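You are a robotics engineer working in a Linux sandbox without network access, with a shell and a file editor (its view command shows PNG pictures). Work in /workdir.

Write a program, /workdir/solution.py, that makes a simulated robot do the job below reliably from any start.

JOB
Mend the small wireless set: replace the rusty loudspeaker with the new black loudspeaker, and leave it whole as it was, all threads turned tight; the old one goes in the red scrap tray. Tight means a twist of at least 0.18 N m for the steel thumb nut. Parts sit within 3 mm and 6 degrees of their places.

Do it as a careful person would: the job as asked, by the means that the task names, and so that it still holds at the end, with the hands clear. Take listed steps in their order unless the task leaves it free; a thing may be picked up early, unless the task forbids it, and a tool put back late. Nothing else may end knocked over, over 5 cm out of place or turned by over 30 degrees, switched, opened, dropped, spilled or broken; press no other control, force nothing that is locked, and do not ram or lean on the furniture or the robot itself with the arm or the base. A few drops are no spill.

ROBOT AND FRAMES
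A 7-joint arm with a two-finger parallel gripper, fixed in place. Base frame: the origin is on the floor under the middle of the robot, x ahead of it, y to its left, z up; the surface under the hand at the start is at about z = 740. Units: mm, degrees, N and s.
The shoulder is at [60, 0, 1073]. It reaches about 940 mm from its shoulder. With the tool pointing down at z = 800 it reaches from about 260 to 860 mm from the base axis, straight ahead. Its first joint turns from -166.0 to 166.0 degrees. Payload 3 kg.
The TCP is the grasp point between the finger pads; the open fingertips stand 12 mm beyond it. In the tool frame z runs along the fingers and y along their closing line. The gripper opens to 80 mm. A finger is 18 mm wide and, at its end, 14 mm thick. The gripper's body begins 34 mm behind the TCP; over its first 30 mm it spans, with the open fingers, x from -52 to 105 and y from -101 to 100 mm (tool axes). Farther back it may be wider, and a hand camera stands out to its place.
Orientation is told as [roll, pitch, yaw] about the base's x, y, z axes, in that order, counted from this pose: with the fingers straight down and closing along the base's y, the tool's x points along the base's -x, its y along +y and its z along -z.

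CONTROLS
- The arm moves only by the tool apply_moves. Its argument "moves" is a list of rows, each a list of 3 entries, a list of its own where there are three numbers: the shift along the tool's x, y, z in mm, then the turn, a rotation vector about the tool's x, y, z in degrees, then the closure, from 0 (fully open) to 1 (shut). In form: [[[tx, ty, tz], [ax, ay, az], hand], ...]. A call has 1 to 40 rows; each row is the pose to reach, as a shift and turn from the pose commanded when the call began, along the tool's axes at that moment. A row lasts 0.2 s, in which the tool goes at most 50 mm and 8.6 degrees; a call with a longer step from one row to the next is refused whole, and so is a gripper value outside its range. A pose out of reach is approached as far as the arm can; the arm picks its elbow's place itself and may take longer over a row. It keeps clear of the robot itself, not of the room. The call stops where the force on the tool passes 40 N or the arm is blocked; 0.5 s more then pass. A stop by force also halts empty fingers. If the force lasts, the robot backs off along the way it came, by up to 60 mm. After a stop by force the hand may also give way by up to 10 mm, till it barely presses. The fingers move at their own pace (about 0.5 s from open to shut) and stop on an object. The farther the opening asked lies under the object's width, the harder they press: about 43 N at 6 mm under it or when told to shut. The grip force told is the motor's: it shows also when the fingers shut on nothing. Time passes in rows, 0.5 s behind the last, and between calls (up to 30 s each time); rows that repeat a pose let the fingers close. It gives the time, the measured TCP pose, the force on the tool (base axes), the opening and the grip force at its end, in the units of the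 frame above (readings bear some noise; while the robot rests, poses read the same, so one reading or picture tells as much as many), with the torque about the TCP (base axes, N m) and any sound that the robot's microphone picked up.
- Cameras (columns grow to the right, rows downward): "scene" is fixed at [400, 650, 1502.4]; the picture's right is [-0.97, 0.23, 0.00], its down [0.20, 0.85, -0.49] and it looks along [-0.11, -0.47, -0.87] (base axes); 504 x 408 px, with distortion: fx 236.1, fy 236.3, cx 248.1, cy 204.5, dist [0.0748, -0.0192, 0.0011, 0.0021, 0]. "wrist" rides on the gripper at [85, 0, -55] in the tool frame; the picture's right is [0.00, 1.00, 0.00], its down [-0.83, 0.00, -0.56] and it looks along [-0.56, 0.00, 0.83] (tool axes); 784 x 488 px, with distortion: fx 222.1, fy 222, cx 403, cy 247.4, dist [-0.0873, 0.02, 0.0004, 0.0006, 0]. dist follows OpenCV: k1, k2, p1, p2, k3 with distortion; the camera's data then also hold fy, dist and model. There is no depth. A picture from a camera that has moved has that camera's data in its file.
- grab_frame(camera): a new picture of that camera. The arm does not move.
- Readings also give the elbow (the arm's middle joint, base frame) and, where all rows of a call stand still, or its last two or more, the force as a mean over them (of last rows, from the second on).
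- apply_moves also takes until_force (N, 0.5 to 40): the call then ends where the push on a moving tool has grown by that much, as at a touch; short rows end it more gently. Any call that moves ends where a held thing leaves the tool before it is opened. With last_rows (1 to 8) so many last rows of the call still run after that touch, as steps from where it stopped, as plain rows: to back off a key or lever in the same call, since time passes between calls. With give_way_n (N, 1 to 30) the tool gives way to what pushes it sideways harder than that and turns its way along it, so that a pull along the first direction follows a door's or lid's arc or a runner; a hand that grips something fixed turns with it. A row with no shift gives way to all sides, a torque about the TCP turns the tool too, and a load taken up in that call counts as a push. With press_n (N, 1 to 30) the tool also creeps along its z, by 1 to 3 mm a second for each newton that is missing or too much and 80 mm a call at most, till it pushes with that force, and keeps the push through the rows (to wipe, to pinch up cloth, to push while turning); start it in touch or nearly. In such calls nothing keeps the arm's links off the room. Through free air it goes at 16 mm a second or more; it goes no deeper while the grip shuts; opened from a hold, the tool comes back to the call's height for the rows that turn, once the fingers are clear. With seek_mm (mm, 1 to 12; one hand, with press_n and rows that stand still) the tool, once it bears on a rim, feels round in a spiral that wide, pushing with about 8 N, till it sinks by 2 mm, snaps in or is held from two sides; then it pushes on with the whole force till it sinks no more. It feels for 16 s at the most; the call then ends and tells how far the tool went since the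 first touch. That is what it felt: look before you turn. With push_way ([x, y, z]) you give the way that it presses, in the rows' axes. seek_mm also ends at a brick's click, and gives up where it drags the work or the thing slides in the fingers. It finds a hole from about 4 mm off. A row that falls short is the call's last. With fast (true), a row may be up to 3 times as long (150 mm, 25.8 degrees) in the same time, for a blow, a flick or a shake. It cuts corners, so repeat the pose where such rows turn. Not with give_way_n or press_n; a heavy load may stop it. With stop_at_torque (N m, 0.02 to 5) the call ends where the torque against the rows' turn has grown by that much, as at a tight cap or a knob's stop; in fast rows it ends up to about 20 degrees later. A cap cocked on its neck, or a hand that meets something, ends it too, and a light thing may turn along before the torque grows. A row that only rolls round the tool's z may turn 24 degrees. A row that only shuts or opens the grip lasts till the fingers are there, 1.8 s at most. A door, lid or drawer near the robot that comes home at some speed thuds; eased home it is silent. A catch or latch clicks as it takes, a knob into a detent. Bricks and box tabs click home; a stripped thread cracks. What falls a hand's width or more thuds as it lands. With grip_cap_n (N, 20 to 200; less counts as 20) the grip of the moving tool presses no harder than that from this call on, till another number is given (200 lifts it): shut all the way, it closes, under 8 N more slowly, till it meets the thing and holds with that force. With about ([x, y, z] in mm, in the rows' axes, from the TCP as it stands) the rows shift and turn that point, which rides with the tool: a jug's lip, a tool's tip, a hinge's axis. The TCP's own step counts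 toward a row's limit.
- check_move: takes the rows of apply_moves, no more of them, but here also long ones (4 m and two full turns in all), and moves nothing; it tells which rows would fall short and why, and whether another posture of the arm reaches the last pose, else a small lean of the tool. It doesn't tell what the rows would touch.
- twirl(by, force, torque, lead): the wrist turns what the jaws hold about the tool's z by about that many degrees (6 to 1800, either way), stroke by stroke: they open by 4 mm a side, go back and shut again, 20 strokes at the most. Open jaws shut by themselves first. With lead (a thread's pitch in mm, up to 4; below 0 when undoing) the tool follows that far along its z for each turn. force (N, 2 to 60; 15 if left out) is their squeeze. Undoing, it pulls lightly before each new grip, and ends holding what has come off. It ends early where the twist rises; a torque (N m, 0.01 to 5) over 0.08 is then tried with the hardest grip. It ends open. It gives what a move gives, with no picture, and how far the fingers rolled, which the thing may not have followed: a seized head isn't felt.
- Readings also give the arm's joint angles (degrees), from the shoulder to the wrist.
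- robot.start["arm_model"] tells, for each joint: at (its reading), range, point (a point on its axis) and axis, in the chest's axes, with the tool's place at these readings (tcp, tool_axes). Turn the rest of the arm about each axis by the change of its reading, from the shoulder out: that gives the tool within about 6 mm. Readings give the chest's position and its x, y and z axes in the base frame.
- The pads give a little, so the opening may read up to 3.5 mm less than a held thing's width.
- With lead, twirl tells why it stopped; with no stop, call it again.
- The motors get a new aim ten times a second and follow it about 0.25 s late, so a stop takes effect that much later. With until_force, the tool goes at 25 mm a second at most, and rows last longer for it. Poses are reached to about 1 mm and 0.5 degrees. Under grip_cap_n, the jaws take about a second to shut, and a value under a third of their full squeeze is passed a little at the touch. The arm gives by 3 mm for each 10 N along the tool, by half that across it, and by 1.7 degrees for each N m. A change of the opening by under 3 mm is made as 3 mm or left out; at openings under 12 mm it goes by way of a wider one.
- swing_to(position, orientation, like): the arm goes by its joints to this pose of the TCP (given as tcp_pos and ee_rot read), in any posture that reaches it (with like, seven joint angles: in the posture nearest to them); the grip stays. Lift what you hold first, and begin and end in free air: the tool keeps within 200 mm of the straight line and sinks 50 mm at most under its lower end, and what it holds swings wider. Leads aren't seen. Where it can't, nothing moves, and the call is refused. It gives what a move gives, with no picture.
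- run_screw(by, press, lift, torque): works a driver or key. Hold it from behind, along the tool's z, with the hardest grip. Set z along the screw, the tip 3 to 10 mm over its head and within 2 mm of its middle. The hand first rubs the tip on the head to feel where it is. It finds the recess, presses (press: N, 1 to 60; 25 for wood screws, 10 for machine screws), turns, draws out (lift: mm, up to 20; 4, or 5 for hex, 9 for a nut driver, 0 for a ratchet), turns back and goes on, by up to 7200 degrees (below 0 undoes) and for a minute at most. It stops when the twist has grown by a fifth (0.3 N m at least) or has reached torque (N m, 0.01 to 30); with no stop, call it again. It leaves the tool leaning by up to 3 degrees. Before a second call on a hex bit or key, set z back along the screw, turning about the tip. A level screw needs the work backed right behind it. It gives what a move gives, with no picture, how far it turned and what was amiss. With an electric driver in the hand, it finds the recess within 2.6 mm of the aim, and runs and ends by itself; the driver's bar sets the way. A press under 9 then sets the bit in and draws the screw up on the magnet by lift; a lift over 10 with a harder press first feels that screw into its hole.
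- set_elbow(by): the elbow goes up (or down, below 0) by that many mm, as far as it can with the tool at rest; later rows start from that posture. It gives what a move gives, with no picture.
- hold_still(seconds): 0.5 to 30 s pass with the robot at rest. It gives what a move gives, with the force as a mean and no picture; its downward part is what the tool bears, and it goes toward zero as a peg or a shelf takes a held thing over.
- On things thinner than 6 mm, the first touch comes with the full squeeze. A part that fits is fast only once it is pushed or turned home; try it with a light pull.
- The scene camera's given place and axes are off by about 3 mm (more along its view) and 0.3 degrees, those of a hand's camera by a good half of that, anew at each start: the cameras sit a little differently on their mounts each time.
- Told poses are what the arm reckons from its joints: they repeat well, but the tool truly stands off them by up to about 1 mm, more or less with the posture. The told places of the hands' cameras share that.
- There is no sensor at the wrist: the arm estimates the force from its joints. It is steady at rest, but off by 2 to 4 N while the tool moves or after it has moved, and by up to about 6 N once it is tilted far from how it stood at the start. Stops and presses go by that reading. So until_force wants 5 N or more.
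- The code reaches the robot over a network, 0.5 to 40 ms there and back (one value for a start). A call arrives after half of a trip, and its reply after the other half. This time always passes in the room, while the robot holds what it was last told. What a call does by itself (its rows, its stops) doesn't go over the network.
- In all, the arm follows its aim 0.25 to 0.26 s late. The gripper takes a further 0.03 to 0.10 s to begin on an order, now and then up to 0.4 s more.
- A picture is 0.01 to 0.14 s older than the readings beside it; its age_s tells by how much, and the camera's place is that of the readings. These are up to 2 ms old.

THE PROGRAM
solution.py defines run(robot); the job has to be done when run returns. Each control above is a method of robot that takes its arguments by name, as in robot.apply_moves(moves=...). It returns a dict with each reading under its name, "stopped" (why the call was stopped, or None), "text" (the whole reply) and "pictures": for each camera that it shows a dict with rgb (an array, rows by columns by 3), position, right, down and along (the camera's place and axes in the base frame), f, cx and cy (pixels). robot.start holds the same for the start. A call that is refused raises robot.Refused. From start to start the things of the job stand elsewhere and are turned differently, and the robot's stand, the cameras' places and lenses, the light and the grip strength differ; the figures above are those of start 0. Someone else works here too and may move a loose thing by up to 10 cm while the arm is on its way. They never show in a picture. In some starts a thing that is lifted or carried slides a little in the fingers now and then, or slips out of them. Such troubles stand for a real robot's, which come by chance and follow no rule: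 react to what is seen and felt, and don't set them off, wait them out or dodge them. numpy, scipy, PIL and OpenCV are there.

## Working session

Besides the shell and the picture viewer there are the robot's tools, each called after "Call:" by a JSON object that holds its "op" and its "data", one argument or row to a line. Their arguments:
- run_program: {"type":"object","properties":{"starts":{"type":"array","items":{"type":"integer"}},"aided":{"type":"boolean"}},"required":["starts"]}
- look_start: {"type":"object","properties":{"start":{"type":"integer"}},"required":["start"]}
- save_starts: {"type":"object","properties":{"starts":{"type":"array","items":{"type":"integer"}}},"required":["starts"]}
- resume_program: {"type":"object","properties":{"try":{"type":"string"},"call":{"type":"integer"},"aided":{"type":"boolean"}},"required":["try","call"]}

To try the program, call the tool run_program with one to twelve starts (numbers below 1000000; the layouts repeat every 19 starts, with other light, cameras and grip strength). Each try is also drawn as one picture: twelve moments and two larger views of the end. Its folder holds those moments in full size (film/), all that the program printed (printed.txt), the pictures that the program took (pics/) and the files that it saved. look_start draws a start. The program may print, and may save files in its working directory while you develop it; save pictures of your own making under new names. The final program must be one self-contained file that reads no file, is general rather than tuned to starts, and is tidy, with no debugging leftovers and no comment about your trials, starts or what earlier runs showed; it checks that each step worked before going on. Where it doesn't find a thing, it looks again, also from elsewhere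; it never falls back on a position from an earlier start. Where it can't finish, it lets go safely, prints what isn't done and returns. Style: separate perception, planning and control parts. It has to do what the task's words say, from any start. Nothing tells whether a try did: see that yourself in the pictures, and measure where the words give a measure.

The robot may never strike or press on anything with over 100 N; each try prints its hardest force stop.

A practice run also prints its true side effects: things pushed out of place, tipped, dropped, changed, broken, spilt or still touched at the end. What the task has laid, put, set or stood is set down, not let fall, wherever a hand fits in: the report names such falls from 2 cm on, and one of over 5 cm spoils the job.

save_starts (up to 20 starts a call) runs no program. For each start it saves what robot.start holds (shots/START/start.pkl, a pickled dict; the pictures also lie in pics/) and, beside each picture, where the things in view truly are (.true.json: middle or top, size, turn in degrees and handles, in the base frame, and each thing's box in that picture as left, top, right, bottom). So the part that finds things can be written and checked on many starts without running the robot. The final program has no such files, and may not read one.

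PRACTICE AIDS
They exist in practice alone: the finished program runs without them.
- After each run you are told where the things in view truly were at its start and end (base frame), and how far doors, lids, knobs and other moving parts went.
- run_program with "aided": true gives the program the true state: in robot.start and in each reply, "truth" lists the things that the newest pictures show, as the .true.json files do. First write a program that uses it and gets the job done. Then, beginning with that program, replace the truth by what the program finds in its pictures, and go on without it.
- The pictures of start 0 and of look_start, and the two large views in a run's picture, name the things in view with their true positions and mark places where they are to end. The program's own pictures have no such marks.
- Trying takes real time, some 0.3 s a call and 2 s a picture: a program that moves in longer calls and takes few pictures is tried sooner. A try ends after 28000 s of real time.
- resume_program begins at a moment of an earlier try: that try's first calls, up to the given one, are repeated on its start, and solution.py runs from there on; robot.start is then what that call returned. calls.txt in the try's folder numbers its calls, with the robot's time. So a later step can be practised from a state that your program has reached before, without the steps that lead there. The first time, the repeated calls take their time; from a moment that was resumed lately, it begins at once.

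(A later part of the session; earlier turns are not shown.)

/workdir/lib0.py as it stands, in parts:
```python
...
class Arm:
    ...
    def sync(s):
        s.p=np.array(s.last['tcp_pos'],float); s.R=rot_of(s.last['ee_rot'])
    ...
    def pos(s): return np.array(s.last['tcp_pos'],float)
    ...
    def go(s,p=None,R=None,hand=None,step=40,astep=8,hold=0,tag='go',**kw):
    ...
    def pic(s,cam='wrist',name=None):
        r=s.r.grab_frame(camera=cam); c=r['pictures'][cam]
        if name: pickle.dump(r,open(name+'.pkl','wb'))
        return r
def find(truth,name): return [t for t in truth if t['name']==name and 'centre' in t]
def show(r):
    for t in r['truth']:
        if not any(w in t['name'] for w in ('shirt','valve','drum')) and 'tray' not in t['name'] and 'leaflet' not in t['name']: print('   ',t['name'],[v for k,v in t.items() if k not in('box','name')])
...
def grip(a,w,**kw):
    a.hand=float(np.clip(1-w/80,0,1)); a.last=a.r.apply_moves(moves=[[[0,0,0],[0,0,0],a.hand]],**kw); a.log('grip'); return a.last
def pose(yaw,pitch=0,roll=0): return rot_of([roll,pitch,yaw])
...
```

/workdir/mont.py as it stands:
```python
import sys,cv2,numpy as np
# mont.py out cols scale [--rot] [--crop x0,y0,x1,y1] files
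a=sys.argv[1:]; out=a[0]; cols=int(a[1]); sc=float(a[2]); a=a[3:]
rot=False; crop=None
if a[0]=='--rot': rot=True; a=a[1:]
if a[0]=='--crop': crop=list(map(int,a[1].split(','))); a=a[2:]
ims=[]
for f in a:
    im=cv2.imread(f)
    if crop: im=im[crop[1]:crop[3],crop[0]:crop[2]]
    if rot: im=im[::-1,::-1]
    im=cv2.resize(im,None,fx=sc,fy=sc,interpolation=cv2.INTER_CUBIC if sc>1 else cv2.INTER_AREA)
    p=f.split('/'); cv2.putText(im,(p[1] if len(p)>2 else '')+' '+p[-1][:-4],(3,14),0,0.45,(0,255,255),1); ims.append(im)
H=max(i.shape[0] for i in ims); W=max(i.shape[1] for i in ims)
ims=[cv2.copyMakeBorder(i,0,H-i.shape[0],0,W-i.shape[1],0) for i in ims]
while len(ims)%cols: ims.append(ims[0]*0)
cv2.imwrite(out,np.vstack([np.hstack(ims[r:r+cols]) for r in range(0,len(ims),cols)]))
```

```bash
cd /workdir; cat > t3.py <<'EOF'
import pickle,json,numpy as np
for s in range(19):
    st=pickle.load(open(f'shots/{s}/start.pkl','rb'))
    T={}
    for c in('scene','wrist'):
        j=json.load(open(f'shots/{s}/pics/000_{c}.true.json'))
        L=j if isinstance(j,list) else j.get('things',j)
        for t in L:
            T.setdefault(t['name'],t)
    if s==0:
        print(st.keys()); print(L[:3]); print(st['arm_model'])
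    def g(n):
        t=T.get(n)
        return None if t is None else [v for k,v in t.items() if k not in('name','box','size')]
    print(s,st['tcp_pos'],st['ee_rot'],st['chest position'],'|',g('midget back cover'),g('new black loudspeaker'),g('red scrap tray'))
EOF
python3 t3.py
```

```text
dict_keys(['stopped', 'text', 't', 'tcp_pos', 'ee_rot', 'wrist_force', 'wrist_torque', 'grip_width', 'finger_force', 'joint angles', 'elbow', 'chest position', 'chest axes', 'pictures', 'arm_model'])
[{'name': 'midget radio cabinet', 'centre': [706.0, 221.0, 798.0], 'size': [249.0, 194.0, 116.0], 'yaw': -103.0, 'tilt': 0, 'foot_top_z': [740.0, 856.0], 'box': [237, 283, 365, 375]}, {'name': 'new black loudspeaker', 'centre': [451.0, 429.0, 764.0], 'size': [120.0, 120.0, 48.0], 'yaw': -24.0, 'tilt': 0, 'foot_top_z': [740.0, 788.0], 'box': [360, 195, 423, 252]}, {'name': 'midget back cover', 'centre': [713.0, 219.0, 848.0], 'size': [227.0, 157.0, 23.0], 'yaw': -103.0, 'tilt': 0, 'foot_top_z': [836.0, 859.0], 'box': [243, 320, 354, 372]}]
{'at': [58.62, -2.62, 0.24, 124.21, -0.04, 58.46, 58.88], 'range': [[-164.0, 164.0], [-99.0, 99.0], [-164.0, 164.0], [6.0, 174.0], [-164.0, 164.0], [-33.0, 179.0], [-209.0, 119.0]], 'point': [[60.0, 0.0, 0.0], [60.0, 0.0, 0.0], [52.5, -12.3, 315.7], [95.1, 58.2, 319.4], [286.6, 375.2, 188.6], [286.6, 375.2, 188.6], [332.1, 450.4, 81.5]], 'axis': [[0.0, 0.0, 1.0], [-0.8538, 0.5207, 0.0], [-0.0238, -0.039, 0.999], [-0.8559, 0.5171, -0.0002], [0.4406, 0.7291, -0.5238], [-0.8561, 0.5168, -0.0008], [0.0003, -0.0011, -1.0]], 'slides': [False, False, False, False, False, False, False], 'tcp': [332.1, 450.3, -18.5], 'tool_axes': [[-1.0, -0.0002, -0.0003], [-0.0002, 1.0, -0.0011], [0.0003, -0.0011, -1.0]]}
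0 [332.0, 450.5, 1054.5] [-0.1, 0.0, 0.0] [-0.0, 0.1, 1073.0] | [[713.0, 219.0, 848.0], -103.0, 0, [836.0, 859.0]] [[451.0, 429.0, 764.0], -24.0, 0, [740.0, 788.0]] [[576.0, 593.0, 744.0], 135.0]
1 [408.5, -102.4, 1125.9] [0.0, 0.0, 0.0] [0.2, -0.2, 1073.1] | [[612.0, 245.0, 848.0], -93.0, 0, [836.0, 859.0]] [[407.0, 449.0, 764.0], -86.0, 0, [740.0, 788.0]] [[576.0, 593.0, 744.0], 135.0]
2 [219.7, 336.6, 1074.1] [0.0, 0.0, 0.0] [-0.1, -0.0, 1073.3] | [[655.0, 246.0, 848.0], -81.0, 0, [836.0, 859.0]] [[414.0, 383.0, 764.0], -72.0, 0, [740.0, 788.0]] [[540.0, 557.0, 744.0], 135.0]
3 [414.3, 30.3, 1125.7] [0.0, 0.1, 0.0] [0.2, -0.0, 1072.9] | [[613.0, 419.0, 848.0], -52.0, 0, [836.0, 859.0]] [[331.0, 467.0, 764.0], 104.0, 0, [740.0, 788.0]] [[505.0, 663.0, 744.0], 135.0]
4 [327.9, 453.6, 1101.5] [0.0, 0.0, 0.0] [-0.1, -0.1, 1073.0] | [[683.0, 217.0, 848.0], -30.0, 0, [836.0, 859.0]] [[447.0, 363.0, 764.0], 21.0, 0, [740.0, 788.0]] [[540.0, 557.0, 744.0], 135.0]
5 [364.1, 316.5, 1115.8] [0.2, 0.0, -0.1] [0.0, 0.0, 1073.2] | [[768.0, 233.0, 848.0], -69.0, 0, [836.0, 859.0]] [[520.0, 330.0, 764.0], 130.0, 0, [740.0, 788.0]] [[605.0, 527.0, 744.0], -119.0]
6 [381.3, 337.1, 1048.0] [0.0, 0.0, 0.0] [0.0, 0.1, 1073.1] | [[773.0, 213.0, 848.0], -68.0, 0, [836.0, 859.0]] [[491.0, 286.0, 764.0], -113.0, 0, [740.0, 788.0]] [[540.0, 557.0, 744.0], 135.0]
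7 [372.5, -130.2, 1111.3] [0.1, 0.2, 0.0] [-0.1, -0.1, 1073.0] | [[777.0, 295.0, 848.0], -62.0, 0, [836.0, 859.0]] [[405.0, 506.0, 764.0], -86.0, 0, [740.0, 788.0]] [[576.0, 663.0, 744.0], 135.0]
8 [406.4, 179.1, 1066.7] [0.0, 0.0, 0.0] [-0.1, -0.1, 1073.0] | [[552.0, 225.0, 848.0], -49.0, 0, [836.0, 859.0]] [[338.0, 501.0, 764.0], 114.0, 0, [740.0, 788.0]] [[470.0, 628.0, 744.0], 135.0]
9 [241.7, 437.0, 1064.8] [-0.1, 0.1, -0.1] [0.2, 0.0, 1072.9] | [[730.0, 262.0, 848.0], -47.0, 0, [836.0, 859.0]] [[308.0, 403.0, 764.0], -165.0, 0, [740.0, 788.0]] [[505.0, 593.0, 744.0], 135.0]
10 [425.6, 356.8, 1090.5] [0.0, 0.0, 0.0] [-0.0, 0.0, 1073.1] | [[631.0, 227.0, 848.0], -109.0, 0, [836.0, 859.0]] [[338.0, 476.0, 764.0], -5.0, 0, [740.0, 788.0]] [[470.0, 628.0, 744.0], 135.0]
11 [426.4, 75.3, 1043.3] [-0.2, 0.0, 0.2] [-0.3, 0.2, 1073.0] | [[712.0, 166.0, 848.0], -3.0, 0, [836.0, 859.0]] [[521.0, 340.0, 764.0], 77.0, 0, [740.0, 788.0]] [[611.0, 557.0, 744.0], 135.0]
12 [433.2, 293.1, 1031.5] [0.0, 0.0, 0.0] [-0.2, -0.0, 1073.0] | [[545.0, 192.0, 848.0], -45.0, 0, [836.0, 859.0]] [[700.0, 360.0, 764.0], -17.0, 0, [740.0, 788.0]] [[576.0, 593.0, 744.0], 135.0]
13 [361.5, 185.8, 1122.4] [0.0, 0.0, -0.1] [0.1, 0.0, 1073.2] | [[655.0, 400.0, 848.0], 10.0, 0, [836.0, 859.0]] [[422.0, 544.0, 764.0], 78.0, 0, [740.0, 788.0]] [[505.0, 734.0, 744.0], 135.0]
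14 [484.9, -207.9, 1129.6] [0.0, -0.1, 0.0] [0.1, 0.0, 1073.0] | [[661.0, -213.0, 848.0], -81.0, 0, [836.0, 859.0]] [[707.0, 63.0, 764.0], -76.0, 0, [740.0, 788.0]] [[926.0, 112.0, 744.0], 90.0]
15 [244.1, 413.7, 1051.3] [0.0, 0.0, 0.0] [0.1, -0.0, 1072.9] | [[511.0, 366.0, 848.0], -42.0, 0, [836.0, 859.0]] [[293.0, 507.0, 764.0], 162.0, 0, [740.0, 788.0]] [[434.0, 663.0, 744.0], 135.0]
16 [115.8, 433.6, 1119.4] [0.0, 0.0, 0.0] [0.0, 0.0, 1073.0] | [[616.0, 335.0, 848.0], -75.0, 0, [836.0, 859.0]] [[361.0, 544.0, 764.0], -76.0, 0, [740.0, 788.0]] [[540.0, 699.0, 744.0], 135.0]
17 [401.3, 87.0, 1139.1] [0.0, 0.0, -0.1] [0.0, 0.1, 1073.0] | [[575.0, 325.0, 848.0], 2.0, 0, [836.0, 859.0]] [[331.0, 460.0, 764.0], -62.0, 0, [740.0, 788.0]] [[450.0, 602.0, 744.0], -146.0]
18 [337.9, 446.4, 1072.8] [0.0, 0.0, 0.0] [0.1, -0.0, 1072.9] | [[707.0, 244.0, 848.0], -13.0, 0, [836.0, 859.0]] [[383.0, 463.0, 764.0], -152.0, 0, [740.0, 788.0]] [[505.0, 663.0, 744.0], 135.0]
```

```bash
cd /workdir; python3 mont.py v/a.png 2 1 runs/011_start14/pics/{184,188,190,193}_wrist.png
```

```text
(no output)
```

View /workdir/v/a.png

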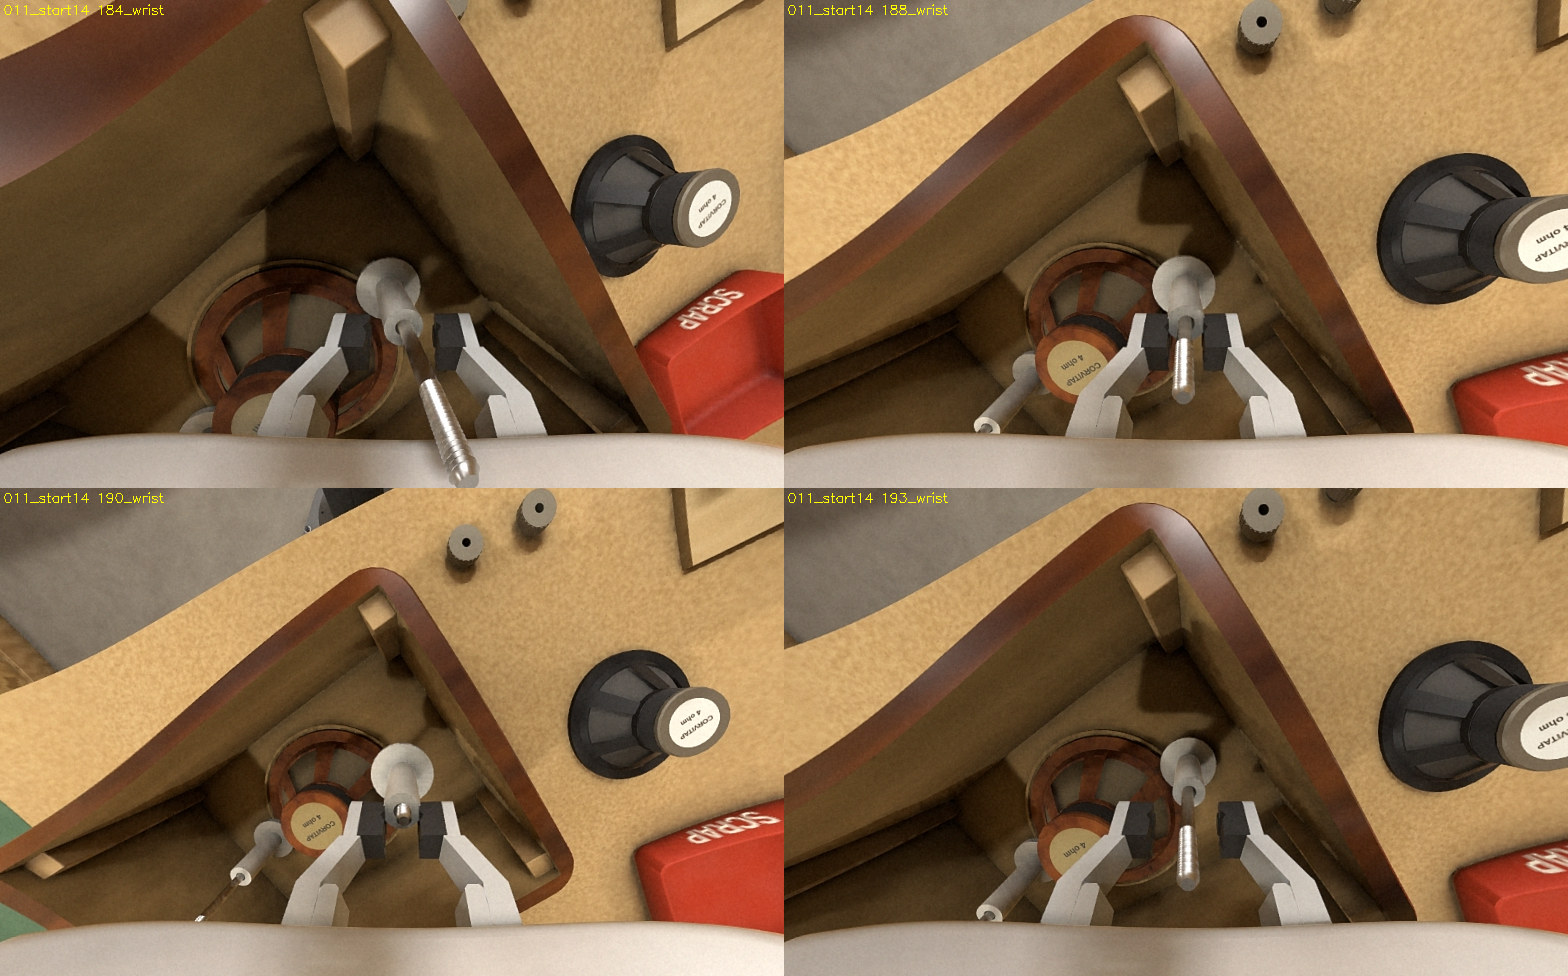

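```bash
cd /workdir; tail -3 runs/010_start14/calls.txt; cat >> lib0.py <<'EOF'
Z=np.array([0,0,1.])
def drop(a,p,R,h1=30,h2=12,**kw):
    p=np.array(p,float)
    a.go(p+Z*h1,R); a.go(p+Z*h2,R,step=10); a.p=a.pos.copy()
    return a.go(p,R,step=5,**kw)
def near(r,name,xy):
    return min(find(r['truth'],name),key=lambda t:np.linalg.norm(np.array(t['centre'][:2])-xy))
EOF
cat > ex2.py <<'EOF'
def run(robot):
    a=Arm(robot); a.hand=1.0
    def chk(p,R):
        r=robot.check_move(moves=[[list(a.R.T@(np.array(p)-a.p)),list(Rot.from_matrix(a.R.T@R).as_rotvec(degrees=True)),1.0]])
        print('CHECK',{k:v for k,v in r.items() if k!='pictures'})
    a.go([700,0,930],pose(7,2))
    chk([926,112,793],pose(7,2)); chk([905,110,793],pose(7,-12)); chk([700,0,900],pose(170,0));chk([700,0,900],pose(-150,0))
    R=pose(7,-12); c=np.array([926-8,111,744+13.]); p=c-R@np.array([0,0,49.])
    a.go(p+Z*60,R); show(a.pic())
    a.go(p-Z*5,R,step=10,until_force=5); grip(a,72); a.go(a.p+Z*60+[-20,0,0]); show(a.pic())
    R=pose(-16,2); P=np.array([707,63,789.])
    a.go(P+Z*70,R); a.pic(); drop(a,P,R,until_force=6); grip(a,0); a.go(P+Z*140); show(a.pic())
    C=np.array([657.5,-212,799]); R=pose(-21,2)
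    a.go(C+Z*131,R); a.pic(); a.go(C+Z*60,R); a.p=a.pos.copy(); a.go(C+Z*15,R,step=10,until_force=6); a.pic()
    a.go(C-Z*6,R,step=5,until_force=6); grip(a,72); a.go(a.p+Z*100,step=20); r=a.pic(); show(r)
    Y=np.radians(-81); U=np.array([np.cos(Y),np.sin(Y)]); C=np.array(near(r,'new black loudspeaker',C[:2])['centre'][:2])
    for S,yaw,rl,spot,probe in((C-72*U,-26,8,[557,89],True),(C+72*U,44,-8,[487,89.5],False)):
        R=pose(yaw,24,0); L=11; G=np.array([2.5,0,12.])+R.T@Z*L/2
        g=np.array([*spot,788-L/2]); a.go([*a.p[:2],920],hand=1-30/80); a.go(g+Z*130-R@G,R); a.go(g+Z*50-R@G,R); a.pic()
        drop(a,g-R@G,R,until_force=6); grip(a,0); a.go(a.p+Z*140); show(a.pic())
        g=np.array([*S,856+48-L/2]); p=g-R@G
        a.go(p+Z*25,R); show(a.pic()); print('aim',p)
        if probe:
            for dx,dy in[(x,0) for x in(-3,-2,-1,0,1,2,3)]+[(0,y) for y in(-3,-2,-1,1,2,3)]:
                q=p+[dx,dy,0]
                a.go(q+Z*14,R); a.go(q+Z*8,R); a.p=a.pos.copy(); a.go(q+Z*2,R); o=a.pos-p
                r=a.go(q-Z*7,R,step=3,until_force=5)
                print('PROBE',dx,dy,o,a.pos-p,bool(r['stopped']),r['wrist_force'])
                a.go(a.p+Z*14)
            show(a.pic())
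        a.go(p+Z*10,R); a.p=a.pos.copy(); a.go(p+Z*2,R)
        r=a.go(p-Z*10,R,step=3,until_force=5)
        if r['stopped']:
            r=robot.apply_moves(moves=[[[0,0,0],[0,0,0],1.0]]*3,press_n=8,seek_mm=4,push_way=list(a.R.T@-Z)); a.last=r; print(r['text']); a.sync()
        a.go(p-Z*84,R,step=10,until_force=8); a.pic()
        R2=pose(yaw,24,rl); g=np.array([*S,802+8-L/2])
        a.go(g-R2@G,R2,step=3,astep=3,until_force=8); show(a.pic())
        grip(a,28); a.go(a.p+Z*90,step=20); show(a.pic())
EOF
cat lib0.py ex2.py > solution.py
```

```text
187 395.8 s grab_frame
188 397.3 s apply_moves
189 397.3 s grab_frame
```

Call:
{"op": "resume_program", "data": {
  "try": "010_start14",
  "call": 189,
  "aided": true
}}

```text
start 14: the program ran to its end; ended at 521 s after 138 calls; force stops 0; side effects: rusty loudspeaker was let fall 2 cm into its place; picture: runs/012_start14/film.png
truly, at the start (base frame, mm): midget radio cabinet middle [654.0, -214.0, 798.0], turned -81.0 degrees; new black loudspeaker middle [707.0, 63.0, 764.0], turned -76.0 degrees; midget back cover middle [661.0, -213.0, 848.0], turned -81.0 degrees; steel thumb nut middle [649.0, -142.0, 848.0], turned -81.0 degrees; steel thumb nut middle [672.0, -284.0, 848.0], turned -81.0 degrees; red scrap tray top [926.0, 112.0, 744.0], turned 90.0 degrees
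truly, at the end (base frame, mm): midget radio cabinet middle [650.0, -213.0, 798.0], turned -81.0 degrees; new black loudspeaker middle [657.0, -212.0, 774.0], turned -81.0 degrees; white speaker clamp middle [543.0, 46.0, 753.0], turned -90.0 degrees; white speaker clamp middle [603.0, 55.0, 764.0], turned -70.0 degrees; plywood shelf middle [541.0, 231.0, 757.0], turned -90.0 degrees; blue battery pack middle [498.0, 231.0, 756.0], turned -90.0 degrees; red wireless module middle [584.0, 231.0, 755.0], turned -90.0 degrees; midget back cover middle [659.0, -453.0, 751.0], turned -81.0 degrees; steel thumb nut middle [519.0, -30.0, 747.0], turned 179.0 degrees; steel thumb nut middle [518.0, 30.0, 747.0], turned -102.0 degrees; rusty loudspeaker middle [905.0, 107.0, 780.0], turned -51.0 degrees; radio leaflet middle [1047.0, -221.0, 873.0], turned -90.0 degrees; silver valve screen middle [765.0, -628.0, 771.0], turned -90.0 degrees; silver valve screen middle [841.0, -628.0, 771.0], turned -90.0 degrees
n the tool changed by as much as was asked; the commanded pose now lies on the row's line, as far along as the tool got
    midget radio cabinet [[650.0, -213.0, 798.0], [249.0, 194.0, 116.0], -81.0, 0, [740.0, 856.0]]
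    new black loudspeaker [[657.0, -212.0, 774.0], [120.0, 120.0, 48.0], -81.0, 0, [750.0, 798.0]]
    white speaker clamp [[543.0, 46.0, 753.0], [38.0, 38.0, 48.0], -90.0, 104, [725.0, 781.0]]
    white speaker clamp [[603.0, 55.0, 764.0], [38.0, 38.0, 48.0], -70.0, 0, [740.0, 788.0]]
    plywood shelf [[541.0, 231.0, 757.0], [184.0, 128.0, 34.0], -90.0, 0, [740.0, 774.0]]
    blue battery pack [[498.0, 231.0, 756.0], [70.0, 32.0, 19.0], -90.0, 0, [746.0, 765.0]]
    red wireless module [[584.0, 231.0, 755.0], [54.0, 28.0, 18.0], -90.0, 0, [746.0, 764.0]]
    midget back cover [[659.0, -453.0, 751.0], [227.0, 157.0, 23.0], -81.0, 0, [740.0, 763.0]]
    steel thumb nut [[519.0, -30.0, 747.0], [26.0, 26.0, 15.0], 179.0, 0, [740.0, 755.0]]
    steel thumb nut [[518.0, 30.0, 747.0], [26.0, 26.0, 15.0], -102.0, 0, [740.0, 755.0]]
    rusty loudspeaker [[905.0, 107.0, 780.0], [120.0, 120.0, 48.0], -51.0, 12, [739.0, 822.0]]
grip t 519.6 [673.6, -278.5, 867.8] [-0.6, 23.7, 44.4] F [-0.7, -0.5, -1.0] T [0.15, -0.09, 0.08] w 28.1 0.0 J [-15.2, 41.5, -5.2, 87.5, -20.2, 62.9, -52.7]  
go t 521.1 [672.8, -278.2, 957.5] [-0.5, 23.6, 44.4] F [-1.5, -1.9, -2.0] T [0.13, -0.11, 0.03] w 28.1 0.1 J [-14.9, 34.4, -5.1, 85.8, -19.5, 71.3, -55.7]  
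    midget radio cabinet [[650.0, -213.0, 798.0], [249.0, 194.0, 116.0], -81.0, 0, [740.0, 856.0]]
    new black loudspeaker [[657.0, -212.0, 774.0], [120.0, 120.0, 48.0], -81.0, 0, [750.0, 798.0]]
    white speaker clamp [[543.0, 46.0, 753.0], [38.0, 38.0, 48.0], -90.0, 104, [725.0, 781.0]]
    white speaker clamp [[603.0, 55.0, 764.0], [38.0, 38.0, 48.0], -70.0, 0, [740.0, 788.0]]
    plywood shelf [[541.0, 231.0, 757.0], [184.0, 128.0, 34.0], -90.0, 0, [740.0, 774.0]]
    blue battery pack [[498.0, 231.0, 756.0], [70.0, 32.0, 19.0], -90.0, 0, [746.0, 765.0]]
    red wireless module [[584.0, 231.0, 755.0], [54.0, 28.0, 18.0], -90.0, 0, [746.0, 764.0]]
    midget back cover [[659.0, -453.0, 751.0], [227.0, 157.0, 23.0], -81.0, 0, [740.0, 763.0]]
    steel thumb nut [[519.0, -30.0, 747.0], [26.0, 26.0, 15.0], 179.0, 0, [740.0, 755.0]]
    steel thumb nut [[518.0, 30.0, 747.0], [26.0, 26.0, 15.0], -102.0, 0, [740.0, 755.0]]
    rusty loudspeaker [[905.0, 107.0, 780.0], [120.0, 120.0, 48.0], -51.0, 12, [739.0, 822.0]]
```

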